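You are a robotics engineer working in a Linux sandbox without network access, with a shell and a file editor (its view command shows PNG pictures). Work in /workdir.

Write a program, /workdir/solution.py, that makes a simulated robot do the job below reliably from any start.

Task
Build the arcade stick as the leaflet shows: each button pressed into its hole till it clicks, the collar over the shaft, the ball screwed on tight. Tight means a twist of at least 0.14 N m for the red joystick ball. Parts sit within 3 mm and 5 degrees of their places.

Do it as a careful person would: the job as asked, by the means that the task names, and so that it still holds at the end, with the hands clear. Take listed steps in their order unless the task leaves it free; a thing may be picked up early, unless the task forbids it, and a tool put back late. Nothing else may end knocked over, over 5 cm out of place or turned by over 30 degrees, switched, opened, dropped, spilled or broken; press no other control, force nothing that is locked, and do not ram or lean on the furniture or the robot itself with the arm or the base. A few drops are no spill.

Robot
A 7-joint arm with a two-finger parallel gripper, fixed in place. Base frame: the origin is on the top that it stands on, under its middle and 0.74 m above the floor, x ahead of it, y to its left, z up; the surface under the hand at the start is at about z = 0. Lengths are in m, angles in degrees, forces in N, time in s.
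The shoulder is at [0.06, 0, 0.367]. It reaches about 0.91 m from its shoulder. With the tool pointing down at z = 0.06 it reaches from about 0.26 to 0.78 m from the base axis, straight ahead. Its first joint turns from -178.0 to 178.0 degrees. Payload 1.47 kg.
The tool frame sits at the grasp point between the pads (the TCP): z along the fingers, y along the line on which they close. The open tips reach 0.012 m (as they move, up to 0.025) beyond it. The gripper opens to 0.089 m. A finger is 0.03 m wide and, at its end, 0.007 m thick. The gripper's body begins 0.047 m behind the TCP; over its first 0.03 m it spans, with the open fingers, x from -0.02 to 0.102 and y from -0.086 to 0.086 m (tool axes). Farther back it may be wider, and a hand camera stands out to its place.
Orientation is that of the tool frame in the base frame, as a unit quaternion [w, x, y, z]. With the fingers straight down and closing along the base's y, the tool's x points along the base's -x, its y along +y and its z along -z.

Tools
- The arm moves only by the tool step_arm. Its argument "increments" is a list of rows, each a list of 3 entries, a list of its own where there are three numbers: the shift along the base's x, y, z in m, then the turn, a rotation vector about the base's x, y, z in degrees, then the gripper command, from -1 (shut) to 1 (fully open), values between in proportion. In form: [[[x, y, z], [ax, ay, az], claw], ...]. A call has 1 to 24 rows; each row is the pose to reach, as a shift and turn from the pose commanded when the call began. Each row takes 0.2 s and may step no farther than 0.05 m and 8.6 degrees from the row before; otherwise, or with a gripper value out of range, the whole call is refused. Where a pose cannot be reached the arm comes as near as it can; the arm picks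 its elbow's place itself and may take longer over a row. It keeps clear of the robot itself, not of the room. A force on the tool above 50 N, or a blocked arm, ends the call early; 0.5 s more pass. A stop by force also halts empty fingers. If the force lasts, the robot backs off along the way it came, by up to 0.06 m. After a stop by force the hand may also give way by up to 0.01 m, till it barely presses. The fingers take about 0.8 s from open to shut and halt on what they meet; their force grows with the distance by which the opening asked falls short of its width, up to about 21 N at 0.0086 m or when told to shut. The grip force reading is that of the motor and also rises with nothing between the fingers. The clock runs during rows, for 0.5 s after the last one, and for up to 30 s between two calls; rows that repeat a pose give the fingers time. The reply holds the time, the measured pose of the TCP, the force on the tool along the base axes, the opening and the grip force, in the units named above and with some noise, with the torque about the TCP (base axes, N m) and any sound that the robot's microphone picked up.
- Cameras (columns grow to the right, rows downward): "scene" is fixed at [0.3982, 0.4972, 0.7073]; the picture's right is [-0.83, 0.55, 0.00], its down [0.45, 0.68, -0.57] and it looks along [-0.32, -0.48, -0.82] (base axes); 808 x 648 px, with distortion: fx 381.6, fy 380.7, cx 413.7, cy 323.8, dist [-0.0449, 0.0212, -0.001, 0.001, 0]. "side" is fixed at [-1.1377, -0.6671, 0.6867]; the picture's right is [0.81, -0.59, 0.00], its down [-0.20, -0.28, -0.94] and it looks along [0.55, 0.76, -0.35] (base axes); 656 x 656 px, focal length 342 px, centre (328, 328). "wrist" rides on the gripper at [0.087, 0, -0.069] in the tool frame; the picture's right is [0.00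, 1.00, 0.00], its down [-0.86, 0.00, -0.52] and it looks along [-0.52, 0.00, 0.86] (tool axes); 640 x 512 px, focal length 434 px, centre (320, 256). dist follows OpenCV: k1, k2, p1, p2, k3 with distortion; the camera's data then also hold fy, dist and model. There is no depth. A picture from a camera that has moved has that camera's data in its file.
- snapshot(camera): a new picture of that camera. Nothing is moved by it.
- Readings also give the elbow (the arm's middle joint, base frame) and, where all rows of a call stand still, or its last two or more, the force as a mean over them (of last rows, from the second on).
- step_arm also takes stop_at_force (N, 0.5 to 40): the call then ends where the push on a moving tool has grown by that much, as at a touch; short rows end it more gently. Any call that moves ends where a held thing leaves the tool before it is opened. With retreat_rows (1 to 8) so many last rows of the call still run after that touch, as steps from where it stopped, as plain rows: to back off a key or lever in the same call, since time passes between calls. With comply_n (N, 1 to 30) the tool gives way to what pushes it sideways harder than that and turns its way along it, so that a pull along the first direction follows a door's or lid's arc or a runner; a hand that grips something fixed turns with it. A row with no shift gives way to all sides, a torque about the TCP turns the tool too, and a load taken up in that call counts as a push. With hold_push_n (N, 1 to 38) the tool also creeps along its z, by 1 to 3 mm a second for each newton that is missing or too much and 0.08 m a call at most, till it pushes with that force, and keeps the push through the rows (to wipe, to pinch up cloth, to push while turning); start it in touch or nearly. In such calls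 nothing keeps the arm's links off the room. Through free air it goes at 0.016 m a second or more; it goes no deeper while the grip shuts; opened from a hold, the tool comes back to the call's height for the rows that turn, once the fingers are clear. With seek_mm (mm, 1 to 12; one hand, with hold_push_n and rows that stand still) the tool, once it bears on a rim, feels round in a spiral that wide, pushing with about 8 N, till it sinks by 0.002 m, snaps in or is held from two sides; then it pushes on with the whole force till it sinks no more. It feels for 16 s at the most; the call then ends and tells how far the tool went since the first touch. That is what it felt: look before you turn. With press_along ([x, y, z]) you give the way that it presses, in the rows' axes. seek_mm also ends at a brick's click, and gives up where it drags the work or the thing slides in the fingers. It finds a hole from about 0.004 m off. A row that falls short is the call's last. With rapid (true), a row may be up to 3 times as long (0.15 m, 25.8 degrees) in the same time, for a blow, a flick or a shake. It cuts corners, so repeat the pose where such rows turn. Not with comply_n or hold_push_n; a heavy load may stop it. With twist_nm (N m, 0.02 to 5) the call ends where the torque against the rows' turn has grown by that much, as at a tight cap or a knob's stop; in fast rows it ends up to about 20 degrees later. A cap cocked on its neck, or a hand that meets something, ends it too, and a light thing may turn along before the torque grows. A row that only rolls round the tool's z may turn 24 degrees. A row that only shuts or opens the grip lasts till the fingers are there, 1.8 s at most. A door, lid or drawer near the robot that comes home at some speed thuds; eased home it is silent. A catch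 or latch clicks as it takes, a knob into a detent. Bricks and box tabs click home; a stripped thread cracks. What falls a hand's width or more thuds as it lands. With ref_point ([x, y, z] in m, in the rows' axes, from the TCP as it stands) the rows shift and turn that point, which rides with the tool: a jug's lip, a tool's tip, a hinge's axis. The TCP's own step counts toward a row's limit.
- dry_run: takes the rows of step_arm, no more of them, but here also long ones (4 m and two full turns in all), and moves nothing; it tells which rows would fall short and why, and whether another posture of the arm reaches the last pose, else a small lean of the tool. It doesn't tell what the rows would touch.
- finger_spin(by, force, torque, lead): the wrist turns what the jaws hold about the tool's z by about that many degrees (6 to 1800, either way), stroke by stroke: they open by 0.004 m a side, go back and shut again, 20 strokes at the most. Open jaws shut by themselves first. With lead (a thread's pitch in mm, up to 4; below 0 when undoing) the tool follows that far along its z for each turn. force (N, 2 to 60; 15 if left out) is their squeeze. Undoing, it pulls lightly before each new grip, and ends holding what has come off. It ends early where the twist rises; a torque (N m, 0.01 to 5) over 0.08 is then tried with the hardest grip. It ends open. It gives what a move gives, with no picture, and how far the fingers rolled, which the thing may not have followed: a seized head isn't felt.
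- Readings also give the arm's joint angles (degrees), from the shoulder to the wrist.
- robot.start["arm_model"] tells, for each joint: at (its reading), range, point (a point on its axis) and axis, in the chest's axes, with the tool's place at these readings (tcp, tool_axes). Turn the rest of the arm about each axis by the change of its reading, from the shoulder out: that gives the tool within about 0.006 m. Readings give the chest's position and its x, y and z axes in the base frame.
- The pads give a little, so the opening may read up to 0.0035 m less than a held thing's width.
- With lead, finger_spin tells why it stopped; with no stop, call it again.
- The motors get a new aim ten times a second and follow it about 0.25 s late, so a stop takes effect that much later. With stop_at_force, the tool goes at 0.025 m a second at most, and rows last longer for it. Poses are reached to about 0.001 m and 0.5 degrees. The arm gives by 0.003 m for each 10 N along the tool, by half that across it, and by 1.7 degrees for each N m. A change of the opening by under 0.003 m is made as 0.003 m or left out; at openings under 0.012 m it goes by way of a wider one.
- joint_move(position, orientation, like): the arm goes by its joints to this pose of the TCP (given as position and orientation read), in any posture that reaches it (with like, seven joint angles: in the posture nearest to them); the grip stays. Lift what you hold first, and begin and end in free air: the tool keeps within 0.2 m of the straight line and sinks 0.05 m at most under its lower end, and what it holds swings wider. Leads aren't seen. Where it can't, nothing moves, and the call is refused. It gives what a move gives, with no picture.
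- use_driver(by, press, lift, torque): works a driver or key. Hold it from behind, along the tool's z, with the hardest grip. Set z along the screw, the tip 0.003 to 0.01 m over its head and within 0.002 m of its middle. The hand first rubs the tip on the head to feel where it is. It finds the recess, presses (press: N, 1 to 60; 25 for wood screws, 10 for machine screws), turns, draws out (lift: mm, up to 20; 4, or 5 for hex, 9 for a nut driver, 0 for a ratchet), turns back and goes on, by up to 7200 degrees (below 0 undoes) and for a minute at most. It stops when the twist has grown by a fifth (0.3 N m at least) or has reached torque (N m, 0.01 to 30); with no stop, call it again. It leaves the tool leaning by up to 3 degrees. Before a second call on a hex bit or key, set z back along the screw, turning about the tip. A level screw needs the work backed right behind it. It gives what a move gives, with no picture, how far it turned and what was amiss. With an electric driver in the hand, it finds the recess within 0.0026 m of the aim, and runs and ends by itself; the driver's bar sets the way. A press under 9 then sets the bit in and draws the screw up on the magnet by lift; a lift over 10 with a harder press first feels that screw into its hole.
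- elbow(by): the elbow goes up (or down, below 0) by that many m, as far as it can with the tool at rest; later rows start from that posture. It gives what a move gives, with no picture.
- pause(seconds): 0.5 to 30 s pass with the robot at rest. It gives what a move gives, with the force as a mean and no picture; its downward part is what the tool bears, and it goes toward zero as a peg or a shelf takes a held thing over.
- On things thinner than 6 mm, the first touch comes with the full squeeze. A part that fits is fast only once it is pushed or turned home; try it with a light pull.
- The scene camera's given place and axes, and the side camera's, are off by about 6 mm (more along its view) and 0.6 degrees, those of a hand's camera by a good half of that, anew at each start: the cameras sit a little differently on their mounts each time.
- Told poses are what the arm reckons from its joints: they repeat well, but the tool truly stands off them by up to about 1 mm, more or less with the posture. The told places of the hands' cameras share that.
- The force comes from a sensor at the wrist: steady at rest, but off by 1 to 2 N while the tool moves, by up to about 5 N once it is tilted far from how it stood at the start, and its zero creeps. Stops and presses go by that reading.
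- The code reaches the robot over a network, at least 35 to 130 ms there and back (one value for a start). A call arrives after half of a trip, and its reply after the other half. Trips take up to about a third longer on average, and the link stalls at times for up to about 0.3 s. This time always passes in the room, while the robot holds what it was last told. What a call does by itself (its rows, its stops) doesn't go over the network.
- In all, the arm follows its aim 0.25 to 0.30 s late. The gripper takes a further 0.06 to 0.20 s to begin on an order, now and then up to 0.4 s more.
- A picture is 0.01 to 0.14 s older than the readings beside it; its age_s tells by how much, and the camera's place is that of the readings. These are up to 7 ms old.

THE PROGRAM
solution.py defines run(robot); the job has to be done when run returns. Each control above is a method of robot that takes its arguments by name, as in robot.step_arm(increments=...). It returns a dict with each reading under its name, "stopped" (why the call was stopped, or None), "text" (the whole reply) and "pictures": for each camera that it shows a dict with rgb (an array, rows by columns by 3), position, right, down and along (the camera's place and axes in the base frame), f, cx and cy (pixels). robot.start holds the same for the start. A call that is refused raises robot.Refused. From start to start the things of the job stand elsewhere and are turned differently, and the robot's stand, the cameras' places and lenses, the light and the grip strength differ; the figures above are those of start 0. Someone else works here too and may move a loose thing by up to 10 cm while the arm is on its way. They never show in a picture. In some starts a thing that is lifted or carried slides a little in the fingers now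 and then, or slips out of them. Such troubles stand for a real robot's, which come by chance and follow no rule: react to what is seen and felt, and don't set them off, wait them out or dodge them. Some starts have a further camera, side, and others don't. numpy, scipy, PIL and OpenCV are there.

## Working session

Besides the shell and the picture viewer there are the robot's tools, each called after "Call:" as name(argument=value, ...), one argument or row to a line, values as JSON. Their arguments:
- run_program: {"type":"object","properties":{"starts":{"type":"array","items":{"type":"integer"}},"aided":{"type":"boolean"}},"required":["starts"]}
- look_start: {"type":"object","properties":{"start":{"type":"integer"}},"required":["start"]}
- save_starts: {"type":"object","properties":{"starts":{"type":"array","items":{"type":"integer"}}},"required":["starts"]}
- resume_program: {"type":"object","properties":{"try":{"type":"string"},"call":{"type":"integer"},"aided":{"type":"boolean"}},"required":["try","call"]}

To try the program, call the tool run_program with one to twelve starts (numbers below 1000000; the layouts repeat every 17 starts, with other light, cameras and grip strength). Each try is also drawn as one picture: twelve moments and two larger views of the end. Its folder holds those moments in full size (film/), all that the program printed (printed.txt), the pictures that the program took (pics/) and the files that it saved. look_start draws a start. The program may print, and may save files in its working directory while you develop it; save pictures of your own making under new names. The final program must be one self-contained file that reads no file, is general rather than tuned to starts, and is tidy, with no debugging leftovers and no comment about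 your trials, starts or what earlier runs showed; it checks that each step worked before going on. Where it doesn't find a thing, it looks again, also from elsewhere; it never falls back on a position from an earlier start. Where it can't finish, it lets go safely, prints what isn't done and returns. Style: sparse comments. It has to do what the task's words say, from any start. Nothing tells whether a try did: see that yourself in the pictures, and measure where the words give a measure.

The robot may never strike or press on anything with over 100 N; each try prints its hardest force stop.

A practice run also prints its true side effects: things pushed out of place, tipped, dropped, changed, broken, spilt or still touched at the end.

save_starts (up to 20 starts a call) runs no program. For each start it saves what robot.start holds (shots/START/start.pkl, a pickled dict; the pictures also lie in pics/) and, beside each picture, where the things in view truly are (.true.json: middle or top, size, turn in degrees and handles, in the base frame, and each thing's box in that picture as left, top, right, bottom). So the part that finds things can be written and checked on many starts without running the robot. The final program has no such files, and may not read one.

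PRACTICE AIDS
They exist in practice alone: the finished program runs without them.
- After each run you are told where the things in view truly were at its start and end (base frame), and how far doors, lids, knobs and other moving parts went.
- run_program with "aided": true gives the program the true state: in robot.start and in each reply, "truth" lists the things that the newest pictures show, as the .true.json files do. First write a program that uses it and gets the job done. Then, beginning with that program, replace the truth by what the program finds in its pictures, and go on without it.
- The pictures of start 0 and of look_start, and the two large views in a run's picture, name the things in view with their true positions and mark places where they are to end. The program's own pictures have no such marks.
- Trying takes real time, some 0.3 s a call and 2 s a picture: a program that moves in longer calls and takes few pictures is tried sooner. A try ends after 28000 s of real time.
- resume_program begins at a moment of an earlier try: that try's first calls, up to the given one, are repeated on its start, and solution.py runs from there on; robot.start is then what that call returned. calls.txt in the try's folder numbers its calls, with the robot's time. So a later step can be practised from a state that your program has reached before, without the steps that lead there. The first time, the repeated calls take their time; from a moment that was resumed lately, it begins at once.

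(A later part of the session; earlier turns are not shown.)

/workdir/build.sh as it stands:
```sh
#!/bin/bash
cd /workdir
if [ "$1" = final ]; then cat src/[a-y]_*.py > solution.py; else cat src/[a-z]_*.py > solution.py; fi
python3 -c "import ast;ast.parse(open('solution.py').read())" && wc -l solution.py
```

Call:
run_program(
  starts=[148,149,150,151,152,153,154,155,156,157,158,159],
  aided=false,
)

```text
start 148: the program ran to its end; ended at 469 s after 249 calls; force stops 0; side effects: none; picture: runs/030_start148/film.png
truly, at the start (base frame, m): arcade stick case middle [0.364, -0.107, 0.041], turned -139.0 degrees; white dust collar middle [0.541, 0.009, 0.013], turned -135.0 degrees; red joystick ball middle [0.592, 0.06, 0.022], turned -135.0 degrees; large red snap-in button middle [0.514, 0.137, 0.02], turned -135.0 degrees; large blue snap-in button middle [0.502, 0.048, 0.02], turned -135.0 degrees; large green snap-in button middle [0.171, -0.226, 0.02], turned -140.0 degrees; large red snap-in button middle [0.463, 0.086, 0.02], turned -135.0 degrees; large blue snap-in button middle [0.553, 0.099, 0.02], turned -135.0 degrees; large green snap-in button middle [0.116, -0.272, 0.02], turned -140.0 degrees; small yellow snap-in button middle [0.206, -0.268, 0.02], turned -140.0 degrees; small white snap-in button middle [0.176, -0.338, 0.02], turned 123.0 degrees; stick parts tray middle [0.528, 0.073, 0.007], turned -135.0 degrees; yellow t-shirt middle [0.683, 0.26, 0.032], its own corners (two of the hem, then the upper outer ends) [[0.736, 0.319, 0.001], [0.691, 0.262, 0.001], [0.579, 0.295, 0.001], [0.776, 0.244, 0.001]], the middle of its top edge [0.608, 0.216, 0.005], 20% lying open; arcade stick leaflet middle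 [0.536, -0.262, 0.133], turned -130.0 degrees
truly, at the end (base frame, m): arcade stick case middle [0.364, -0.107, 0.041], turned -139.0 degrees; white dust collar middle [0.421, -0.042, 0.057], turned -141.0 degrees; red joystick ball middle [0.421, -0.042, 0.092], turned -142.0 degrees; large red snap-in button middle [0.324, -0.146, 0.042], turned -179.0 degrees; large blue snap-in button middle [0.261, -0.14, 0.042], turned 180.0 degrees; large green snap-in button middle [0.296, -0.113, 0.042], turned -101.0 degrees; large red snap-in button middle [0.322, -0.077, 0.042], turned -159.0 degrees; large blue snap-in button middle [0.351, -0.11, 0.042], turned -163.0 degrees; large green snap-in button middle [0.29, -0.173, 0.042], turned -100.0 degrees; small yellow snap-in button middle [0.358, -0.186, 0.042], turned -104.0 degrees; small white snap-in button middle [0.325, -0.214, 0.042], turned 142.0 degrees; arcade stick leaflet middle [0.536, -0.262, 0.133], turned -130.0 degrees; stick parts tray middle [0.528, 0.073, 0.007], turned -135.0 degrees; button tray middle [0.179, -0.291, 0.006], turned -140.0 degrees
done

start 149: the program ran to its end; ended at 588 s after 303 calls; force stops 0; side effects: none; picture: runs/030_start149/film.png
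truly, at the start (base frame, m): arcade stick case middle [0.316, -0.137, 0.041], turned -134.0 degrees; white dust collar middle [0.477, 0.017, 0.013], turned -135.0 degrees; red joystick ball middle [0.528, 0.068, 0.022], turned -135.0 degrees; large red snap-in button middle [0.45, 0.146, 0.02], turned -135.0 degrees; large blue snap-in button middle [0.438, 0.056, 0.02], turned -135.0 degrees; large green snap-in button middle [0.086, -0.337, 0.02], turned -113.0 degrees; large red snap-in button middle [0.399, 0.095, 0.02], turned -135.0 degrees; large blue snap-in button middle [0.489, 0.107, 0.02], turned -135.0 degrees; large green snap-in button middle [0.125, -0.271, 0.02], turned -34.0 degrees; small yellow snap-in button middle [0.091, -0.236, 0.02], turned -125.0 degrees; small white snap-in button middle [0.049, -0.295, 0.02], turned -125.0 degrees; stick parts tray middle [0.463, 0.081, 0.007], turned -135.0 degrees; arcade stick leaflet middle [0.489, -0.266, 0.133], turned -137.0 degrees
truly, at the end (base frame, m): arcade stick case middle [0.316, -0.137, 0.041], turned -134.0 degrees; white dust collar middle [0.366, -0.068, 0.057], turned -150.0 degrees; red joystick ball middle [0.367, -0.068, 0.092], turned -149.0 degrees; large red snap-in button middle [0.281, -0.18, 0.042], turned 169.0 degrees; large blue snap-in button middle [0.217, -0.18, 0.042], turned 156.0 degrees; large green snap-in button middle [0.249, -0.211, 0.042], turned -78.0 degrees; large red snap-in button middle [0.272, -0.111, 0.042], turned -178.0 degrees; large blue snap-in button middle [0.304, -0.142, 0.042], turned 61.0 degrees; large green snap-in button middle [0.249, -0.15, 0.042], turned 6.0 degrees; small yellow snap-in button middle [0.318, -0.216, 0.042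], turned -61.0 degrees; small white snap-in button middle [0.288, -0.248, 0.042], turned -76.0 degrees; arcade stick leaflet middle [0.489, -0.266, 0.133], turned -137.0 degrees; stick parts tray middle [0.463, 0.081, 0.007], turned -135.0 degrees; button tray middle [0.07, -0.265, 0.006], turned -125.0 degrees
blue button: the hand didn't get there (stopped in row 8: the held thing left the tool; the commanded pose is now the measured one)
done

start 150: the program ran to its end; ended at 487 s after 245 calls; force stops 0; side effects: none; picture: runs/030_start150/film.png
truly, at the start (base frame, m): arcade stick case middle [0.304, 0.11, 0.041], turned -96.0 degrees; white dust collar middle [0.373, 0.367, 0.013], turned -90.0 degrees; red joystick ball middle [0.373, 0.439, 0.022], turned -90.0 degrees; large red snap-in button middle [0.263, 0.439, 0.02], turned -90.0 degrees; large blue snap-in button middle [0.318, 0.367, 0.02], turned -90.0 degrees; large green snap-in button middle [0.286, -0.098, 0.02], turned -101.0 degrees; large red snap-in button middle [0.263, 0.367, 0.02], turned -90.0 degrees; large blue snap-in button middle [0.318, 0.439, 0.02], turned -90.0 degrees; large green snap-in button middle [0.272, -0.169, 0.02], turned -101.0 degrees; small yellow snap-in button middle [0.34, -0.108, 0.02], turned -101.0 degrees; small white snap-in button middle [0.357, -0.172, 0.02], turned -48.0 degrees; arcade stick leaflet middle [0.567, 0.109, 0.133], turned -87.0 degrees; button tray middle [0.333, -0.144, 0.006], turned -101.0 degrees
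truly, at the end (base frame, m): arcade stick case middle [0.304, 0.111, 0.041], turned -96.0 degrees; white dust collar middle [0.301, 0.197, 0.057], turned -98.0 degrees; red joystick ball middle [0.301, 0.196, 0.092], turned -48.0 degrees; large red snap-in button middle [0.302, 0.055, 0.042], turned -144.0 degrees; large blue snap-in button middle [0.251, 0.016, 0.042], turned -142.0 degrees; large green snap-in button middle [0.258, 0.059, 0.042], turned -62.0 degrees; large red snap-in button middle [0.253, 0.104, 0.042], turned -121.0 degrees; large blue snap-in button middle [0.296, 0.099, 0.042], turned -129.0 degrees; large green snap-in button middle [0.295, 0.011, 0.042], turned -62.0 degrees; small yellow snap-in button middle [0.353, 0.049, 0.042], turned -68.0 degrees; small white snap-in button middle [0.349, 0.005, 0.042], turned -17.0 degrees; arcade stick leaflet middle [0.567, 0.109, 0.133], turned -87.0 degrees; button tray middle [0.333, -0.144, 0.006], turned -101.0 degrees; stick parts tray middle [0.318, 0.403, 0.007], turned -90.0 degrees
done

start 151: the program ran to its end; ended at 502 s after 253 calls; force stops 0; side effects: none; picture: runs/030_start151/film.png
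truly, at the start (base frame, m): arcade stick case middle [0.253, -0.141, 0.041], turned -155.0 degrees; white dust collar middle [0.477, -0.054, 0.013], turned -135.0 degrees; red joystick ball middle [0.528, -0.003, 0.022], turned -135.0 degrees; large red snap-in button middle [0.45, 0.075, 0.02], turned -135.0 degrees; large blue snap-in button middle [0.438, -0.015, 0.02], turned -135.0 degrees; large green snap-in button middle [0.075, -0.3, 0.02], turned -135.0 degrees; large red snap-in button middle [0.399, 0.024, 0.02], turned -135.0 degrees; large blue snap-in button middle [0.489, 0.036, 0.02], turned -135.0 degrees; large green snap-in button middle [0.024, -0.351, 0.02], turned -135.0 degrees; small yellow snap-in button middle [0.114, -0.339, 0.02], turned -135.0 degrees; small white snap-in button middle [0.091, -0.392, 0.02], turned -2.0 degrees; arcade stick leaflet middle [0.394, -0.373, 0.133], turned -140.0 degrees; button tray middle [0.088, -0.364, 0.006], turned -135.0 degrees
truly, at the end (base frame, m): arcade stick case middle [0.253, -0.141, 0.041], turned -155.0 degrees; white dust collar middle [0.326, -0.095, 0.057], turned -145.0 degrees; red joystick ball middle [0.325, -0.095, 0.092], turned -147.0 degrees; large red snap-in button middle [0.221, -0.101, 0.042], turned 174.0 degrees; large blue snap-in button middle [0.145, -0.145, 0.042], turned -117.0 degrees; large green snap-in button middle [0.186, -0.128, 0.042], turned -112.0 degrees; large red snap-in button middle [0.204, -0.168, 0.042], turned 149.0 degrees; large blue snap-in button middle [0.24, -0.141, 0.042], turned 178.0 degrees; large green snap-in button middle [0.163, -0.185, 0.042], turned -149.0 degrees; small yellow snap-in button middle [0.226, -0.216, 0.042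], turned -101.0 degrees; small white snap-in button middle [0.186, -0.234, 0.042], turned 25.0 degrees; arcade stick leaflet middle [0.394, -0.373, 0.133], turned -140.0 degrees; stick parts tray middle [0.463, 0.011, 0.007], turned -135.0 degrees; button tray middle [0.088, -0.364, 0.006], turned -135.0 degrees
done

start 152: the program ran to its end; ended at 520 s after 262 calls; force stops 0; side effects: none; picture: runs/030_start152/film.png
truly, at the start (base frame, m): arcade stick case middle [0.442, 0.017, 0.041], turned -149.0 degrees; white dust collar middle [0.653, 0.123, 0.013], turned -135.0 degrees; red joystick ball middle [0.704, 0.174, 0.022], turned -135.0 degrees; large red snap-in button middle [0.627, 0.252, 0.02], turned -135.0 degrees; large blue snap-in button middle [0.615, 0.162, 0.02], turned -135.0 degrees; large green snap-in button middle [0.252, -0.123, 0.02], turned -135.0 degrees; large red snap-in button middle [0.576, 0.201, 0.02], turned -135.0 degrees; large blue snap-in button middle [0.665, 0.213, 0.02], turned -135.0 degrees; large green snap-in button middle [0.201, -0.174, 0.02], turned -135.0 degrees; small yellow snap-in button middle [0.287, -0.245, 0.02], turned 115.0 degrees; small white snap-in button middle [0.32, -0.189, 0.02], turned 118.0 degrees; arcade stick leaflet middle [0.637, -0.195, 0.133], turned -136.0 degrees; button tray middle [0.265, -0.187, 0.006], turned -135.0 degrees; mug middle [0.254, -0.58, 0.048], turned -95.0 degrees
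truly, at the end (base frame, m): arcade stick case middle [0.442, 0.017, 0.041], turned -149.0 degrees; white dust collar middle [0.508, 0.071, 0.057], turned -138.0 degrees; red joystick ball middle [0.508, 0.071, 0.092], turned -133.0 degrees; large red snap-in button middle [0.396, -0.016, 0.042], turned -166.0 degrees; large blue snap-in button middle [0.335, 0.0, 0.042], turned -151.0 degrees; large green snap-in button middle [0.373, 0.022, 0.042], turned -92.0 degrees; large red snap-in button middle [0.405, 0.053, 0.042], turned -149.0 degrees; large blue snap-in button middle [0.428, 0.016, 0.042], turned -131.0 degrees; large green snap-in button middle [0.357, -0.037, 0.042], turned -63.0 degrees; small yellow snap-in button middle [0.423, -0.06, 0.042], turned 137.0 degrees; small white snap-in button middle [0.386, -0.083, 0.042], turned 137.0 degrees; arcade stick leaflet middle [0.637, -0.195, 0.133], turned -136.0 degrees; stick parts tray middle [0.64, 0.187, 0.007], turned -135.0 degrees; button tray middle [0.265, -0.188, 0.006], turned -135.0 degrees
done

start 153: the program ran to its end; ended at 493 s after 246 calls; force stops 0; side effects: none; picture: runs/030_start153/film.png
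truly, at the start (base frame, m): arcade stick case middle [0.327, -0.028, 0.041], turned -133.0 degrees; white dust collar middle [0.547, 0.088, 0.013], turned -135.0 degrees; red joystick ball middle [0.598, 0.138, 0.022], turned -135.0 degrees; large red snap-in button middle [0.52, 0.216, 0.02], turned -135.0 degrees; large blue snap-in button middle [0.508, 0.126, 0.02], turned -135.0 degrees; large green snap-in button middle [0.137, -0.165, 0.02], turned -122.0 degrees; large red snap-in button middle [0.47, 0.165, 0.02], turned -135.0 degrees; large blue snap-in button middle [0.559, 0.177, 0.02], turned -135.0 degrees; large green snap-in button middle [0.098, -0.225, 0.02], turned -122.0 degrees; small yellow snap-in button middle [0.183, -0.194, 0.02], turned -122.0 degrees; small white snap-in button middle [0.191, -0.257, 0.02], turned 84.0 degrees; arcade stick leaflet middle [0.55, -0.174, 0.133], turned -130.0 degrees; stick parts tray middle [0.534, 0.152, 0.007], turned -135.0 degrees
truly, at the end (base frame, m): arcade stick case middle [0.326, -0.028, 0.041], turned -132.0 degrees; white dust collar middle [0.374, 0.043, 0.057], turned -135.0 degrees; red joystick ball middle [0.375, 0.043, 0.092], turned -139.0 degrees; large red snap-in button middle [0.292, -0.072, 0.042], turned -174.0 degrees; large blue snap-in button middle [0.228, -0.073, 0.042], turned 127.0 degrees; large green snap-in button middle [0.259, -0.042, 0.042], turned 14.0 degrees; large red snap-in button middle [0.281, -0.003, 0.042], turned -163.0 degrees; large blue snap-in button middle [0.314, -0.033, 0.042], turned -168.0 degrees; large green snap-in button middle [0.261, -0.103, 0.042], turned -73.0 degrees; small yellow snap-in button middle [0.33, -0.107, 0.042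], turned -99.0 degrees; small white snap-in button middle [0.3, -0.14, 0.042], turned 116.0 degrees; arcade stick leaflet middle [0.55, -0.174, 0.133], turned -130.0 degrees; button tray middle [0.164, -0.225, 0.006], turned -122.0 degrees; stick parts tray middle [0.534, 0.152, 0.007], turned -135.0 degrees
done

start 154: the program ran to its end; ended at 463 s after 245 calls; force stops 0; side effects: none; picture: runs/030_start154/film.png
truly, at the start (base frame, m): arcade stick case middle [0.299, -0.219, 0.041], turned -130.0 degrees; white dust collar middle [0.465, -0.064, 0.013], turned -133.0 degrees; red joystick ball middle [0.514, -0.012, 0.022], turned -133.0 degrees; large red snap-in button middle [0.435, 0.064, 0.02], turned -133.0 degrees; large blue snap-in button middle [0.425, -0.026, 0.02], turned -133.0 degrees; large green snap-in button middle [0.089, -0.315, 0.02], turned -137.0 degrees; large red snap-in button middle [0.385, 0.012, 0.02], turned -133.0 degrees; large blue snap-in button middle [0.474, 0.026, 0.02], turned -133.0 degrees; large green snap-in button middle [0.036, -0.364, 0.02], turned -137.0 degrees; small yellow snap-in button middle [0.134, -0.399, 0.02], turned -57.0 degrees; small white snap-in button middle [0.074, -0.405, 0.02], turned -137.0 degrees; button tray middle [0.1, -0.38, 0.006], turned -137.0 degrees; arcade stick leaflet middle [0.5, -0.336, 0.133], turned -135.0 degrees; mug middle [0.078, -0.757, 0.048], turned -95.0 degrees
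truly, at the end (base frame, m): arcade stick case middle [0.299, -0.219, 0.041], turned -130.0 degrees; white dust collar middle [0.345, -0.146, 0.057], turned -150.0 degrees; red joystick ball middle [0.345, -0.146, 0.092], turned -114.0 degrees; large red snap-in button middle [0.266, -0.264, 0.042], turned 162.0 degrees; large blue snap-in button middle [0.202, -0.268, 0.042], turned 171.0 degrees; large green snap-in button middle [0.232, -0.235, 0.042], turned -110.0 degrees; large red snap-in button middle [0.253, -0.195, 0.042], turned 170.0 degrees; large blue snap-in button middle [0.287, -0.224, 0.042], turned 179.0 degrees; large green snap-in button middle [0.236, -0.296, 0.042], turned -103.0 degrees; small yellow snap-in button middle [0.306, -0.297, 0.042], turned -29.0 degrees; small white snap-in button middle [0.277, -0.331, 0.042], turned -105.0 degrees; arcade stick leaflet middle [0.5, -0.336, 0.133], turned -135.0 degrees; button tray middle [0.1, -0.38, 0.006], turned -137.0 degrees; stick parts tray middle [0.45, 0.0, 0.007], turned -134.0 degrees
done

start 155: the program ran to its end; ended at 519 s after 250 calls; force stops 0; side effects: none; picture: runs/030_start155/film.png
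truly, at the start (base frame, m): arcade stick case middle [0.265, 0.003, 0.041], turned -103.0 degrees; white dust collar middle [0.374, 0.252, 0.013], turned -91.0 degrees; red joystick ball middle [0.375, 0.324, 0.022], turned -91.0 degrees; large red snap-in button middle [0.265, 0.326, 0.02], turned -91.0 degrees; large blue snap-in button middle [0.319, 0.253, 0.02], turned -91.0 degrees; large green snap-in button middle [0.265, -0.209, 0.02], turned -90.0 degrees; large red snap-in button middle [0.264, 0.254, 0.02], turned -91.0 degrees; large blue snap-in button middle [0.32, 0.325, 0.02], turned -91.0 degrees; large green snap-in button middle [0.265, -0.281, 0.02], turned -90.0 degrees; small yellow snap-in button middle [0.372, -0.275, 0.02], turned 2.0 degrees; small white snap-in button middle [0.32, -0.281, 0.02], turned -90.0 degrees; arcade stick leaflet middle [0.543, -0.022, 0.133], turned -87.0 degrees; button tray middle [0.32, -0.245, 0.006], turned -90.0 degrees; stick parts tray middle [0.319, 0.289, 0.007], turned -91.0 degrees
truly, at the end (base frame, m): arcade stick case middle [0.265, 0.003, 0.041], turned -103.0 degrees; white dust collar middle [0.273, 0.089, 0.057], turned -109.0 degrees; red joystick ball middle [0.273, 0.089, 0.092], turned -87.0 degrees; large red snap-in button middle [0.256, -0.052, 0.042], turned -165.0 degrees; large blue snap-in button middle [0.201, -0.084, 0.042], turned -89.0 degrees; large green snap-in button middle [0.213, -0.042, 0.042], turned 21.0 degrees; large red snap-in button middle [0.214, 0.003, 0.042], turned -94.0 degrees; large blue snap-in button middle [0.256, -0.007, 0.042], turned -148.0 degrees; large green snap-in button middle [0.244, -0.095, 0.042], turned 6.0 degrees; small yellow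 snap-in button middle [0.307, -0.064, 0.042], turned 26.0 degrees; small white snap-in button middle [0.297, -0.107, 0.042], turned -69.0 degrees; arcade stick leaflet middle [0.543, -0.022, 0.133], turned -87.0 degrees; button tray middle [0.32, -0.245, 0.006], turned -90.0 degrees; stick parts tray middle [0.319, 0.289, 0.007], turned -91.0 degrees
done

start 156: the program ran to its end; ended at 502 s after 249 calls; force stops 0; side effects: none; picture: runs/030_start156/film.png
truly, at the start (base frame, m): arcade stick case middle [0.295, 0.209, 0.041], turned -85.0 degrees; white dust collar middle [0.375, 0.449, 0.013], turned -90.0 degrees; red joystick ball middle [0.375, 0.521, 0.022], turned -90.0 degrees; large red snap-in button middle [0.265, 0.521, 0.02], turned -90.0 degrees; large blue snap-in button middle [0.32, 0.449, 0.02], turned -90.0 degrees; large green snap-in button middle [0.271, -0.008, 0.02], turned -92.0 degrees; large red snap-in button middle [0.265, 0.449, 0.02], turned -90.0 degrees; large blue snap-in button middle [0.32, 0.521, 0.02], turned -90.0 degrees; large green snap-in button middle [0.268, -0.08, 0.02], turned -92.0 degrees; small yellow snap-in button middle [0.374, -0.1, 0.02], turned -156.0 degrees; small white snap-in button middle [0.362, -0.031, 0.02], turned 87.0 degrees; arcade stick leaflet middle [0.553, 0.208, 0.133], turned -91.0 degrees; button tray middle [0.324, -0.046, 0.006], turned -92.0 degrees
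truly, at the end (base frame, m): arcade stick case middle [0.295, 0.209, 0.041], turned -85.0 degrees; white dust collar middle [0.276, 0.293, 0.057], turned -91.0 degrees; red joystick ball middle [0.275, 0.293, 0.092], turned -89.0 degrees; large red snap-in button middle [0.303, 0.154, 0.042], turned -127.0 degrees; large blue snap-in button middle [0.261, 0.106, 0.042], turned -122.0 degrees; large green snap-in button middle [0.26, 0.15, 0.042], turned -53.0 degrees; large red snap-in button middle [0.246, 0.193, 0.042], turned -113.0 degrees; large blue snap-in button middle [0.29, 0.197, 0.042], turned -116.0 degrees; large green snap-in button middle [0.305, 0.11, 0.042], turned -51.0 degrees; small yellow snap-in button middle [0.355, 0.158, 0.042], turned -111.0 degrees; small white snap-in button middle [0.359, 0.114, 0.042], turned 112.0 degrees; arcade stick leaflet middle [0.553, 0.208, 0.133], turned -91.0 degrees; button tray middle [0.324, -0.046, 0.006], turned -92.0 degrees; stick parts tray middle [0.32, 0.485, 0.007], turned -90.0 degrees
done

start 157: the program ran to its end; ended at 505 s after 252 calls; force stops 0; side effects: none; picture: runs/030_start157/film.png
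truly, at the start (base frame, m): arcade stick case middle [0.283, 0.212, 0.041], turned -105.0 degrees; white dust collar middle [0.374, 0.472, 0.013], turned -89.0 degrees; red joystick ball middle [0.373, 0.544, 0.022], turned -89.0 degrees; large red snap-in button middle [0.263, 0.543, 0.02], turned -89.0 degrees; large blue snap-in button middle [0.319, 0.472, 0.02], turned -89.0 degrees; large green snap-in button middle [0.27, -0.021, 0.02], turned -80.0 degrees; large red snap-in button middle [0.264, 0.471, 0.02], turned -89.0 degrees; large blue snap-in button middle [0.318, 0.544, 0.02], turned -89.0 degrees; large green snap-in button middle [0.282, -0.092, 0.02], turned -80.0 degrees; small yellow snap-in button middle [0.37, -0.006, 0.02], turned 61.0 degrees; small white snap-in button middle [0.336, -0.083, 0.02], turned -80.0 degrees; button tray middle [0.33, -0.047, 0.006], turned -80.0 degrees; arcade stick leaflet middle [0.584, 0.224, 0.133], turned -88.0 degrees; mug middle [0.59, -0.33, 0.048], turned -50.0 degrees
truly, at the end (base frame, m): arcade stick case middle [0.283, 0.212, 0.041], turned -105.0 degrees; white dust collar middle [0.293, 0.296, 0.057], turned -95.0 degrees; red joystick ball middle [0.293, 0.297, 0.092], turned -91.0 degrees; large red snap-in button middle [0.231, 0.213, 0.042], turned -118.0 degrees; large blue snap-in button middle [0.216, 0.126, 0.042], turned -144.0 degrees; large green snap-in button middle [0.259, 0.115, 0.042], turned -48.0 degrees; large red snap-in button middle [0.272, 0.157, 0.042], turned -116.0 degrees; large blue snap-in button middle [0.274, 0.202, 0.042], turned -123.0 degrees; large green snap-in button middle [0.23, 0.168, 0.042], turned -17.0 degrees; small yellow snap-in button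 middle [0.322, 0.143, 0.042], turned 85.0 degrees; small white snap-in button middle [0.311, 0.101, 0.042], turned -51.0 degrees; arcade stick leaflet middle [0.584, 0.224, 0.133], turned -88.0 degrees; button tray middle [0.33, -0.047, 0.006], turned -80.0 degrees; stick parts tray middle [0.319, 0.508, 0.007], turned -89.0 degrees
done

start 158: the program ran to its end; ended at 527 s after 245 calls; force stops 0; side effects: none; picture: runs/030_start158/film.png
truly, at the start (base frame, m): arcade stick case middle [0.258, -0.146, 0.041], turned -128.0 degrees; white dust collar middle [0.477, -0.054, 0.013], turned -135.0 degrees; red joystick ball middle [0.528, -0.003, 0.022], turned -135.0 degrees; large red snap-in button middle [0.45, 0.075, 0.02], turned -135.0 degrees; large blue snap-in button middle [0.438, -0.015, 0.02], turned -135.0 degrees; large green snap-in button middle [0.093, -0.299, 0.02], turned -140.0 degrees; large red snap-in button middle [0.399, 0.024, 0.02], turned -135.0 degrees; large blue snap-in button middle [0.489, 0.036, 0.02], turned -135.0 degrees; large green snap-in button middle [0.1, -0.432, 0.02], turned 116.0 degrees; small yellow snap-in button middle [0.128, -0.341, 0.02], turned -140.0 degrees; small white snap-in button middle [0.073, -0.387, 0.02], turned -140.0 degrees; arcade stick leaflet middle [0.404, -0.377, 0.133], turned -137.0 degrees; stick parts tray middle [0.463, 0.011, 0.007], turned -135.0 degrees
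truly, at the end (base frame, m): arcade stick case middle [0.258, -0.146, 0.041], turned -128.0 degrees; white dust collar middle [0.301, -0.072, 0.057], turned -143.0 degrees; red joystick ball middle [0.301, -0.072, 0.092], turned -141.0 degrees; large red snap-in button middle [0.227, -0.193, 0.042], turned 155.0 degrees; large blue snap-in button middle [0.164, -0.199, 0.042], turned 143.0 degrees; large green snap-in button middle [0.192, -0.165, 0.042], turned -88.0 degrees; large red snap-in button middle [0.212, -0.125, 0.042], turned 174.0 degrees; large blue snap-in button middle [0.246, -0.152, 0.042], turned 179.0 degrees; large green snap-in button middle [0.198, -0.226, 0.042], turned 137.0 degrees; small yellow snap-in button middle [0.268, -0.225, 0.042], turned -104.0 degrees; small white snap-in button middle [0.241, -0.259, 0.042], turned -109.0 degrees; arcade stick leaflet middle [0.404, -0.377, 0.133], turned -137.0 degrees; stick parts tray middle [0.463, 0.011, 0.007], turned -135.0 degrees; button tray middle [0.101, -0.364, 0.006], turned -140.0 degrees
done

start 159: the program ran to its end; ended at 546 s after 264 calls; force stops 0; side effects: none; picture: runs/030_start159/film.png
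truly, at the start (base frame, m): arcade stick case middle [0.263, 0.177, 0.041], turned -83.0 degrees; white dust collar middle [0.321, 0.386, 0.013], turned -91.0 degrees; red joystick ball middle [0.322, 0.458, 0.022], turned -91.0 degrees; large red snap-in button middle [0.212, 0.46, 0.02], turned -91.0 degrees; large blue snap-in button middle [0.266, 0.387, 0.02], turned -91.0 degrees; large green snap-in button middle [0.212, -0.081, 0.02], turned -81.0 degrees; large red snap-in button middle [0.211, 0.388, 0.02], turned -91.0 degrees; large blue snap-in button middle [0.267, 0.459, 0.02], turned -91.0 degrees; large green snap-in button middle [0.223, -0.152, 0.02], turned -81.0 degrees; small yellow snap-in button middle [0.296, -0.056, 0.02], turned -80.0 degrees; small white snap-in button middle [0.315, -0.133, 0.02], turned 88.0 degrees; stick parts tray middle [0.266, 0.423, 0.007], turned -91.0 degrees; yellow t-shirt middle [0.249, 0.667, 0.032], its own corners (two of the hem, then the upper outer ends) [[0.244, 0.746, 0.001], [0.253, 0.674, 0.001], [0.151, 0.618, 0.001], [0.326, 0.722, 0.001]], the middle of its top edge [0.227, 0.583, 0.005], 20% lying open
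truly, at the end (base frame, m): arcade stick case middle [0.263, 0.177, 0.041], turned -83.0 degrees; white dust collar middle [0.241, 0.26, 0.057], turned -91.0 degrees; red joystick ball middle [0.241, 0.26, 0.092], turned -87.0 degrees; large red snap-in button middle [0.273, 0.122, 0.042], turned -136.0 degrees; large blue snap-in button middle [0.233, 0.073, 0.042], turned -117.0 degrees; large green snap-in button middle [0.23, 0.117, 0.042], turned -1.0 degrees; large red snap-in button middle [0.215, 0.16, 0.042], turned -134.0 degrees; large blue snap-in button middle [0.258, 0.165, 0.042], turned -116.0 degrees; large green snap-in button middle [0.277, 0.078, 0.042], turned 32.0 degrees; small yellow snap-in button middle [0.325, 0.129, 0.042], turned -46.0 degrees; small white snap-in button middle [0.33, 0.085, 0.042], turned 131.0 degrees; arcade stick leaflet middle [0.512, 0.181, 0.133], turned -92.0 degrees; stick parts tray middle [0.266, 0.423, 0.007], turned -91.0 degrees; button tray middle [0.272, -0.108, 0.006], turned -81.0 degrees
green button: the hand didn't get there (stopped in row 1: the arm was blocked (arm near the robot's body); the commanded pose is now the measured one)
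done
```

```bash
cd /workdir && cat > verify030.py <<'E'
import numpy as np
H=[("white",(0.100,0.056)),("yellow",(0.056,0.056)),("red",(0.056,0.004)),("red",(0.012,-0.050)),("blue",(0.012,-0.006)),("blue",(0.100,-0.042)),("green",(0.100,0.002)),("green",(0.056,-0.040))]
# case, collar, ball, then red blue green red blue green yellow white
D={
148:[(.364,-.107,-139),(.421,-.042),(.421,-.042),(.324,-.146),(.261,-.14),(.296,-.113),(.322,-.077),(.351,-.11),(.29,-.173),(.358,-.186),(.325,-.214)],
149:[(.316,-.137,-134),(.366,-.068),(.367,-.068),(.281,-.18),(.217,-.18),(.249,-.211),(.272,-.111),(.304,-.142),(.249,-.15),(.318,-.216),(.288,-.248)],
150:[(.304,.111,-96),(.301,.197),(.301,.196),(.302,.055),(.251,.016),(.258,.059),(.253,.104),(.296,.099),(.295,.011),(.353,.049),(.349,.005)],
151:[(.253,-.141,-155),(.326,-.095),(.325,-.095),(.221,-.101),(.145,-.145),(.186,-.128),(.204,-.168),(.24,-.141),(.163,-.185),(.226,-.216),(.186,-.234)],
152:[(.442,.017,-149),(.508,.071),(.508,.071),(.396,-.016),(.335,0),(.373,.022),(.405,.053),(.428,.016),(.357,-.037),(.423,-.06),(.386,-.083)],
153:[(.326,-.028,-132),(.374,.043),(.375,.043),(.292,-.072),(.228,-.073),(.259,-.042),(.281,-.003),(.314,-.033),(.261,-.103),(.33,-.107),(.3,-.14)],
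154:[(.299,-.219,-130),(.345,-.146),(.345,-.146),(.266,-.264),(.202,-.268),(.232,-.235),(.253,-.195),(.287,-.224),(.236,-.296),(.306,-.297),(.277,-.331)],
155:[(.265,.003,-103),(.273,.089),(.273,.089),(.256,-.052),(.201,-.084),(.213,-.042),(.214,.003),(.256,-.007),(.244,-.095),(.307,-.064),(.297,-.107)],
156:[(.295,.209,-85),(.276,.293),(.275,.293),(.303,.154),(.261,.106),(.26,.15),(.246,.193),(.29,.197),(.305,.11),(.355,.158),(.359,.114)],
157:[(.283,.212,-105),(.293,.296),(.293,.297),(.231,.213),(.216,.126),(.259,.115),(.272,.157),(.274,.202),(.23,.168),(.322,.143),(.311,.101)],
158:[(.258,-.146,-128),(.301,-.072),(.301,-.072),(.227,-.193),(.164,-.199),(.192,-.165),(.212,-.125),(.246,-.152),(.198,-.226),(.268,-.225),(.241,-.259)],
159:[(.263,.177,-83),(.241,.26),(.241,.26),(.273,.122),(.233,.073),(.23,.117),(.215,.16),(.258,.165),(.277,.078),(.325,.129),(.33,.085)],
}
def check(D):
  for s,(c,col,ball,*bs) in D.items():
    b={}
    for k,q in zip("red blue green red blue green yellow white".split(),bs): b.setdefault(k,[]).append(q)
    a=np.radians(c[2]);R=np.array([[np.cos(a),-np.sin(a)],[np.sin(a),np.cos(a)]])
    P=lambda p:R@p+c[:2]
    e=[min(np.linalg.norm(P(p)-q) for q in b[k]) for k,p in H]
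    print(s,"worst button %.1f mm, collar %.1f, ball %.1f"%(1e3*max(e),1e3*np.linalg.norm(P((-.085,-.012))-col),1e3*np.linalg.norm(P((-.085,-.012))-ball)))
if __name__=='__main__': check(D)
E
python3 verify030.py; for d in runs/030_*; do echo $d $(grep -c finger_spin $d/calls.txt) $(grep finger_spin $d/calls.txt | tail -1 | cut -c1-260); done; grep -n -B8 -A12 "blocked" runs/030_start159/calls.txt | cut -c1-260; ls runs/030_start159
```

```text
148 worst button 1.1 mm, collar 0.7, ball 0.7
149 worst button 1.2 mm, collar 0.6, ball 0.8
150 worst button 1.0 mm, collar 0.2, ball 0.8
151 worst button 0.8 mm, collar 1.3, ball 0.8
152 worst button 1.5 mm, collar 0.7, ball 0.7
153 worst button 1.2 mm, collar 0.2, ball 1.1
154 worst button 1.2 mm, collar 0.6, ball 0.6
155 worst button 1.1 mm, collar 0.7, ball 0.7
156 worst button 1.0 mm, collar 0.5, ball 0.7
157 worst button 0.7 mm, collar 1.3, ball 0.5
158 worst button 0.9 mm, collar 0.4, ball 0.4
159 worst button 1.0 mm, collar 0.3, ball 0.3
runs/030_start148 3 244 464.7 s finger_spin
runs/030_start149 3 299 582.4 s finger_spin
runs/030_start150 3 241 482.6 s finger_spin
runs/030_start151 3 249 498.1 s finger_spin
runs/030_start152 3 258 514.3 s finger_spin
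runs/030_start153 3 242 488.7 s finger_spin
runs/030_start154 3 241 459.4 s finger_spin
runs/030_start155 3 246 514.8 s finger_spin
runs/030_start156 3 245 497.7 s finger_spin
runs/030_start157 3 248 501.1 s finger_spin
runs/030_start158 3 241 519.2 s finger_spin
runs/030_start159 3 260 541.2 s finger_spin
calls.txt
film
film.png
pics
printed.txt
solution.py
```

View /workdir/runs/030_start159/film.png

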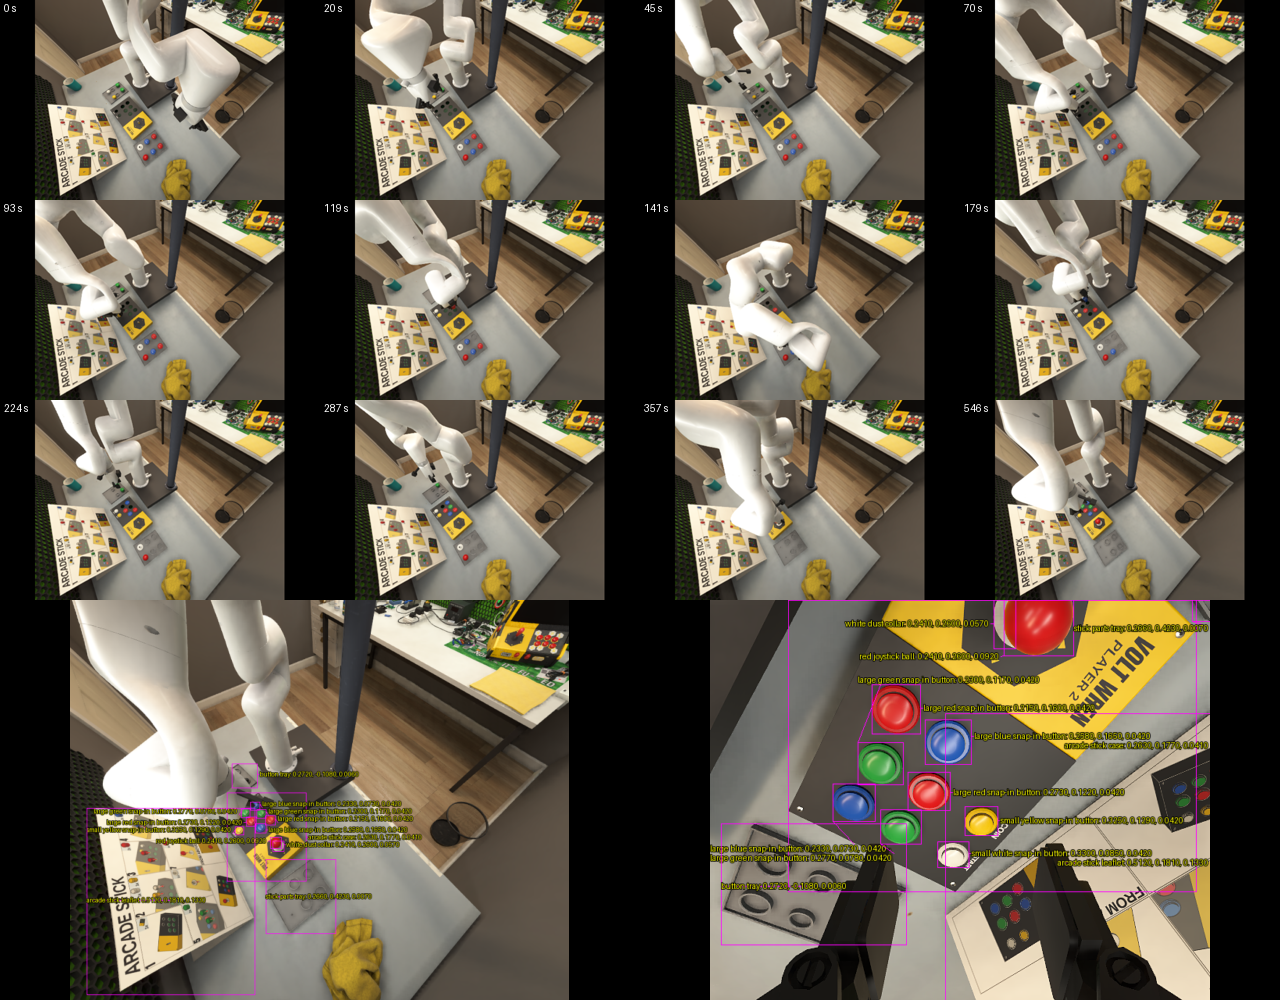

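```bash
cd /workdir && sed -n 120,175p runs/030_start159/calls.txt | cut -c1-200; ls runs/030_start159/pics | tr '\n' ' ' | cut -c1-3000; cat src/z_trace.py
```

```text
120 174.0 s dry_run
121 178.8 s step_arm
122 178.9 s snapshot
123 180.9 s step_arm
124 181.0 s snapshot
125 182.9 s step_arm
126 184.0 s step_arm
127 184.1 s snapshot
128 185.5 s step_arm
129 187.0 s step_arm
130 189.7 s step_arm
131 191.2 s step_arm
132 191.5 s dry_run
133 194.8 s step_arm
134 194.9 s snapshot
135 196.1 s step_arm
136 198.8 s step_arm
137 198.9 s snapshot
138 200.8 s step_arm
139 202.3 s step_arm
140 202.6 s dry_run
141 206.4 s step_arm
142 206.6 s snapshot
143 208.6 s step_arm
144 208.7 s snapshot
145 210.2 s step_arm
146 211.6 s step_arm
147 212.7 s step_arm
148 212.8 s snapshot
149 214.3 s step_arm
150 215.7 s step_arm
151 218.8 s step_arm
152 220.3 s step_arm
153 220.5 s dry_run
154 224.1 s step_arm
155 224.2 s snapshot
156 225.5 s step_arm
157 226.4 s step_arm
158 226.5 s dry_run
159 229.6 s step_arm
160 229.7 s snapshot
161 230.6 s dry_run
162 233.1 s step_arm
163 233.2 s snapshot
164 233.5 s snapshot
165 236.5 s step_arm
166 241.3 s joint_move
167 246.4 s step_arm
168 247.8 s step_arm
169 251.6 s joint_move
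170 251.8 s dry_run
171 255.0 s step_arm
172 255.2 s snapshot
173 256.5 s step_arm
174 259.1 s step_arm
175 259.2 s snapshot
000_scene.json 000_scene.png 000_side.json 000_side.png 000_wrist.json 000_wrist.png 002_scene.json 002_scene.png 007_wrist.json 007_wrist.png 009_wrist.json 009_wrist.png 010_scene.json 010_scene.png 014_wrist.json 014_wrist.png 018_wrist.json 018_wrist.png 022_wrist.json 022_wrist.png 029_wrist.json 029_wrist.png 032_wrist.json 032_wrist.png 040_wrist.json 040_wrist.png 042_wrist.json 042_wrist.png 047_wrist.json 047_wrist.png 055_wrist.json 055_wrist.png 059_wrist.json 059_wrist.png 066_wrist.json 066_wrist.png 069_wrist.json 069_wrist.png 073_wrist.json 073_wrist.png 082_wrist.json 082_wrist.png 086_wrist.json 086_wrist.png 090_wrist.json 090_wrist.png 097_wrist.json 097_wrist.png 099_wrist.json 099_wrist.png 104_wrist.json 104_wrist.png 112_wrist.json 112_wrist.png 116_wrist.json 116_wrist.png 122_wrist.json 122_wrist.png 124_wrist.json 124_wrist.png 128_wrist.json 128_wrist.png 136_wrist.json 136_wrist.png 140_wrist.json 140_wrist.png 147_wrist.json 147_wrist.png 149_wrist.json 149_wrist.png 152_wrist.json 152_wrist.png 160_wrist.json 160_wrist.png 163_wrist.json 163_wrist.png 169_wrist.json 169_wrist.png 171_wrist.json 171_wrist.png 176_wrist.json 176_wrist.png 184_wrist.json 184_wrist.png 189_wrist.json 189_wrist.png 192_wrist.json 192_wrist.png 193_wrist.json 193_wrist.png 203_wrist.json 203_wrist.png 206_wrist.json 206_wrist.png 213_wrist.json 213_wrist.png 215_wrist.json 215_wrist.png 218_wrist.json 218_wrist.png 226_wrist.json 226_wrist.png 229_wrist.json 229_wrist.png 235_wrist.json 235_wrist.png 238_wrist.json 238_wrist.png 242_wrist.json 242_wrist.png 250_wrist.json 250_wrist.png 253_wrist.json 253_wrist.png 258_wrist.json 258_wrist.png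 260_wrist.json 260_wrist.png 266_wrist.json 266_wrist.png 269_wrist.json 269_wrist.png 272_wrist.json 272_wrist.png 275_wrist.json 275_wrist.png 282_wrist.json 282_wrist.png 284_wrist.json 284_wrist.png 291_wrist.json 291_wrist.png 303_wrist.json 303_wrist.png 


# ---- development trace ----
import pickle as _pickle, time as _time, traceback as _tb
_out = open('trace.txt', 'w', buffering=1)
_meta = []
np.set_printoptions(precision=1, suppress=True, linewidth=250)
def _log(*a): print(*a, file=_out)
_KNOWN = ('time','position','orientation','ft_force','wrist_torque','grip_width','finger_force','joint angles','elbow','chest position','chest axes','mean force','joints allow','stops so far','stopped')
class _Robot:
    def __init__(s, r): s._r = r; s.start = r.start; s.Refused = r.Refused; s.n = 0; s.truth = None
    def __getattr__(s, name):
        f = getattr(s._r, name)
        def call(**kw):
            s.n += 1
            try: r = f(**kw)
            except s._r.Refused as e:
                _log(s.n, name, 'REFUSED', e); raise
            opts = {k: v for k, v in kw.items() if k not in ('increments', 'position', 'orientation', 'like')}
            if name == 'snapshot':
                pic = r['pictures'][kw['camera']]; b = _state.get('b')
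                _meta.append(dict(n=s.n, cam=kw['camera'], pic={k: v for k, v in pic.items() if k != 'rgb'}, truth=r.get('truth'), sum=int(pic['rgb'].sum()),
                    state=None if b is None else dict(fix=b.fix, case=b.case, leaflet=b.leaflet, held=None if b.held is None else tuple(b.held), seated=list(b.seated), fitted=list(b.fitted), position=b.arm.position, axes=b.arm.axes, width=b.arm.width)))
                s.truth = r.get('truth'); _log(s.n, 'snap', kw['camera'], '#%d' % (len(_meta) - 1))
            elif name == 'dry_run':
                if 'every' not in r['text']: _log(s.n, 'dry', r['text'][:200])
            else:
                extra = [l for l in r['text'].split('\n') if not l.startswith(_KNOWN)]
                _log(s.n, name[:5], len(kw.get('increments', [])), opts or '', 't=%.1f' % r['time'], np.array(r['position']) * 1000, 'F', np.array(r['ft_force']), 'Tz', r['wrist_torque'][2], 'w=%.1f' % (r['grip_width'] * 1000), 'J', [int(j) for j in r['joint angles']], (r['stopped'] or '')[:90], extra or '')
            return r
        return call
_state = {}
def _wrap(name, show):
    f = globals()[name]
    def g(*a, **k):
        r = f(*a, **k); s = show(r, a)
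        if s is not None: _log('     ', name, s)
        return r
    globals()[name] = g
_wrap('fit_case', lambda r, a: (len(a[0]), r[0][:2] * 1000, round(np.degrees(r[0][2]), 2), None if r[1] is None else r[1] * 1000, round(r[2], 2)))
_wrap('search_case', lambda r, a: (r[0][:2] * 1000, round(np.degrees(r[0][2])), round(r[1], 2)))
_wrap('search_leaflet', lambda r, a: (r[0][:2] * 1000, round(np.degrees(r[0][2])), round(r[1], 2)))
_wrap('fit_part', lambda r, a: f'{r.kind} {r.foot * 1000} {np.degrees(lean(r.axis))[:2]} {r.share:.2f} {a[2]}' if r.share > 0.35 and len(a[0]) == 1 else None)
def _method(cls, name):
    f = getattr(cls, name)
    def g(self, *a, **k):
        _state['b'] = self
        _log('>>', name, *[x for x in a if isinstance(x, (str, int, float, tuple)) and not isinstance(x, Part)])
        try: r = f(self, *a, **k)
        except Setback as e:
            _log('!!', name, e); raise
        if name == 'approach': _log('      stance', r[:3] * 1000, np.degrees(r[3:]), 'r=%.3f' % radius_of(r), 'best cost %.2f' % min(o[0] for o in a[0]), 'room %.3f' % self.room(self.hand(r, self.arm.opening)).min())
        if name == 'examine':
            T = [(t['name'][:12], t['centre'], t['tilt']) for m in _meta[-3:] for t in m['truth'] or [] if np.linalg.norm(np.array(t['centre'])[:2] - middle(a[0])[:2]) < 0.04 and t['size'][0] < 0.05]
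            _log('      examined', a[0].kind, middle(a[0]) * 1000, 'guess tilt %.0f share %.2f' % (np.degrees(np.arccos(a[0].axis[2])), a[0].share), '->', None if r is None else (r.kind, middle(r) * 1000, 'tilt %.0f' % np.degrees(np.arccos(r.axis[2])), round(r.share, 2)), T[-2:])
        if name == 'set_down': _log('      laid tilt %.0f' % np.degrees(np.arccos(self.laid.axis[2])))
        if name == 'see_held': _log('      held', self.held.foot * 1000, np.degrees(self.upright()))
        return r
    setattr(Builder, name, g)
for _n in ('survey', 'approach', 'pick', 'hover', 'see_held', 'lower_onto', 'press', 'recover', 'find', 'scan', 'stand_up', 'tighten', 'start_thread', 'set_down', 'seen_at', 'take_fallen', 'examine', 'landings_', 'regain_case', 'inspect', 'withdraw'):
    if hasattr(Builder, _n): _method(Builder, _n)
_run = run
def run(robot):
    t = _time.time(); c = _time.process_time()
    try: _run(_Robot(robot))
    except Exception:
        _log(_tb.format_exc()); print(_tb.format_exc()[-700:])
    _pickle.dump(_meta, open('meta.pkl', 'wb'))
    print('real %.0f s, cpu %.0f s' % (_time.time() - t, _time.process_time() - c))
```

```bash
cd /workdir && cp solution.py solution_030.py && ./build.sh
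```

```text
1579 solution.py
```

Call:
run_program(
  starts=[159],
  aided=true,
)

```text
start 159: the program ran to its end; ended at 500 s after 243 calls; force stops 0; side effects: none; picture: runs/031_start159/film.png
truly, at the start (base frame, m): arcade stick case middle [0.263, 0.177, 0.041], turned -83.0 degrees; white dust collar middle [0.321, 0.386, 0.013], turned -91.0 degrees; red joystick ball middle [0.322, 0.458, 0.022], turned -91.0 degrees; large red snap-in button middle [0.212, 0.46, 0.02], turned -91.0 degrees; large blue snap-in button middle [0.266, 0.387, 0.02], turned -91.0 degrees; large green snap-in button middle [0.212, -0.081, 0.02], turned -81.0 degrees; large red snap-in button middle [0.211, 0.388, 0.02], turned -91.0 degrees; large blue snap-in button middle [0.267, 0.459, 0.02], turned -91.0 degrees; large green snap-in button middle [0.223, -0.152, 0.02], turned -81.0 degrees; small yellow snap-in button middle [0.296, -0.056, 0.02], turned -80.0 degrees; small white snap-in button middle [0.315, -0.133, 0.02], turned 88.0 degrees; stick parts tray middle [0.266, 0.423, 0.007], turned -91.0 degrees; yellow t-shirt middle [0.249, 0.667, 0.032], its own corners (two of the hem, then the upper outer ends) [[0.244, 0.746, 0.001], [0.253, 0.674, 0.001], [0.151, 0.618, 0.001], [0.326, 0.722, 0.001]], the middle of its top edge [0.227, 0.583, 0.005], 20% lying open
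truly, at the end (base frame, m): arcade stick case middle [0.263, 0.177, 0.041], turned -83.0 degrees; white dust collar middle [0.241, 0.26, 0.057], turned -91.0 degrees; red joystick ball middle [0.241, 0.26, 0.092], turned -88.0 degrees; large red snap-in button middle [0.274, 0.122, 0.042], turned -132.0 degrees; large blue snap-in button middle [0.233, 0.073, 0.042], turned 180.0 degrees; large green snap-in button middle [0.23, 0.117, 0.042], turned 2.0 degrees; large red snap-in button middle [0.215, 0.159, 0.042], turned -117.0 degrees; large blue snap-in button middle [0.258, 0.165, 0.042], turned -120.0 degrees; large green snap-in button middle [0.277, 0.078, 0.042], turned -20.0 degrees; small yellow snap-in button middle [0.325, 0.128, 0.042], turned -43.0 degrees; small white snap-in button middle [0.33, 0.084, 0.042], turned 127.0 degrees; arcade stick leaflet middle [0.512, 0.181, 0.133], turned -92.0 degrees; stick parts tray middle [0.266, 0.423, 0.007], turned -91.0 degrees; button tray middle [0.272, -0.108, 0.006], turned -81.0 degrees
done
real 575 s, cpu 33 s
```

```bash
cd /workdir && cat > solution.py <<'E'
def run(robot):
    print(robot.start["text"])
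    print(robot.pause(seconds=1)["text"])
E
```

```text
(no output)
```

Call:
resume_program(
  try="030_start159",
  call=156,
)

```text
start 159: the program ran to its end; ended at 227 s after 1 calls; force stops 0; side effects: none; picture: runs/032_start159/film.png
truly, at the start (base frame, m): arcade stick case middle [0.263, 0.177, 0.041], turned -83.0 degrees; white dust collar middle [0.321, 0.386, 0.013], turned -91.0 degrees; red joystick ball middle [0.322, 0.458, 0.022], turned -91.0 degrees; large red snap-in button middle [0.212, 0.46, 0.02], turned -91.0 degrees; large blue snap-in button middle [0.266, 0.387, 0.02], turned -91.0 degrees; large green snap-in button middle [0.212, -0.081, 0.02], turned -81.0 degrees; large red snap-in button middle [0.211, 0.388, 0.02], turned -91.0 degrees; large blue snap-in button middle [0.267, 0.459, 0.02], turned -91.0 degrees; large green snap-in button middle [0.223, -0.152, 0.02], turned -81.0 degrees; small yellow snap-in button middle [0.296, -0.056, 0.02], turned -80.0 degrees; small white snap-in button middle [0.315, -0.133, 0.02], turned 88.0 degrees; stick parts tray middle [0.266, 0.423, 0.007], turned -91.0 degrees; yellow t-shirt middle [0.249, 0.667, 0.032], its own corners (two of the hem, then the upper outer ends) [[0.244, 0.746, 0.001], [0.253, 0.674, 0.001], [0.151, 0.618, 0.001], [0.326, 0.722, 0.001]], the middle of its top edge [0.227, 0.583, 0.005], 20% lying open
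truly, at the end (base frame, m): arcade stick case middle [0.263, 0.177, 0.041], turned -83.0 degrees; white dust collar middle [0.321, 0.386, 0.013], turned -91.0 degrees; red joystick ball middle [0.322, 0.458, 0.022], turned -91.0 degrees; large red snap-in button middle [0.274, 0.122, 0.042], turned -136.0 degrees; large blue snap-in button middle [0.233, 0.073, 0.042], turned -123.0 degrees; large green snap-in button middle [0.212, -0.081, 0.02], turned -81.0 degrees; large red snap-in button middle [0.215, 0.159, 0.042], turned -140.0 degrees; large blue snap-in button middle [0.259, 0.164, 0.042], turned -116.0 degrees; large green snap-in button middle [0.223, -0.152, 0.02], turned -81.0 degrees; small yellow snap-in button middle [0.325, 0.128, 0.042], turned -46.0 degrees; small white snap-in button middle [0.33, 0.084, 0.042], turned 131.0 degrees; button tray middle [0.272, -0.108, 0.006], turned -81.0 degrees; arcade stick leaflet middle [0.512, 0.181, 0.133], turned -92.0 degrees; mug middle [0.54, -0.38, 0.048], turned -50.0 degrees
time: 225.7
position: [0.2122, -0.0809, 0.0853]
orientation: [-0.001, 0.97, -0.244, 0.0]
ft_force: [-0.3, 0.0, 0.4]
wrist_torque: [-0.02, -0.05, 0.01]
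grip_width: 0.0504
finger_force: 0.0
joint angles: [-74.6, 12.0, 62.5, 163.6, 135.2, -15.0, -120.6]
elbow: [0.127, -0.0689, 0.649]
joints allow a turn about the tool's z of: [160.0, 0.0]
chest position: [-0.0, 0.0, 0.3669]
chest axes: [[1.0, 0.0, 0.0], [0.0, 1.0, 0.0], [0.0, 0.0, 1.0]]
time: 227.3
position: [0.2121, -0.0807, 0.0853]
orientation: [-0.001, 0.97, -0.244, 0.0]
ft_force: [-0.2, 0.1, 0.5]
mean force: [-0.23, 0.0, 0.44]
wrist_torque: [-0.03, -0.04, 0.01]
grip_width: 0.0504
finger_force: 0.0
joint angles: [-74.6, 12.0, 62.5, 163.6, 135.2, -15.0, -120.6]
elbow: [0.127, -0.0689, 0.649]
chest position: [-0.0, 0.0, 0.3669]
chest axes: [[1.0, 0.0, 0.0], [0.0, 1.0, 0.0], [0.0, 0.0, 1.0]]
```

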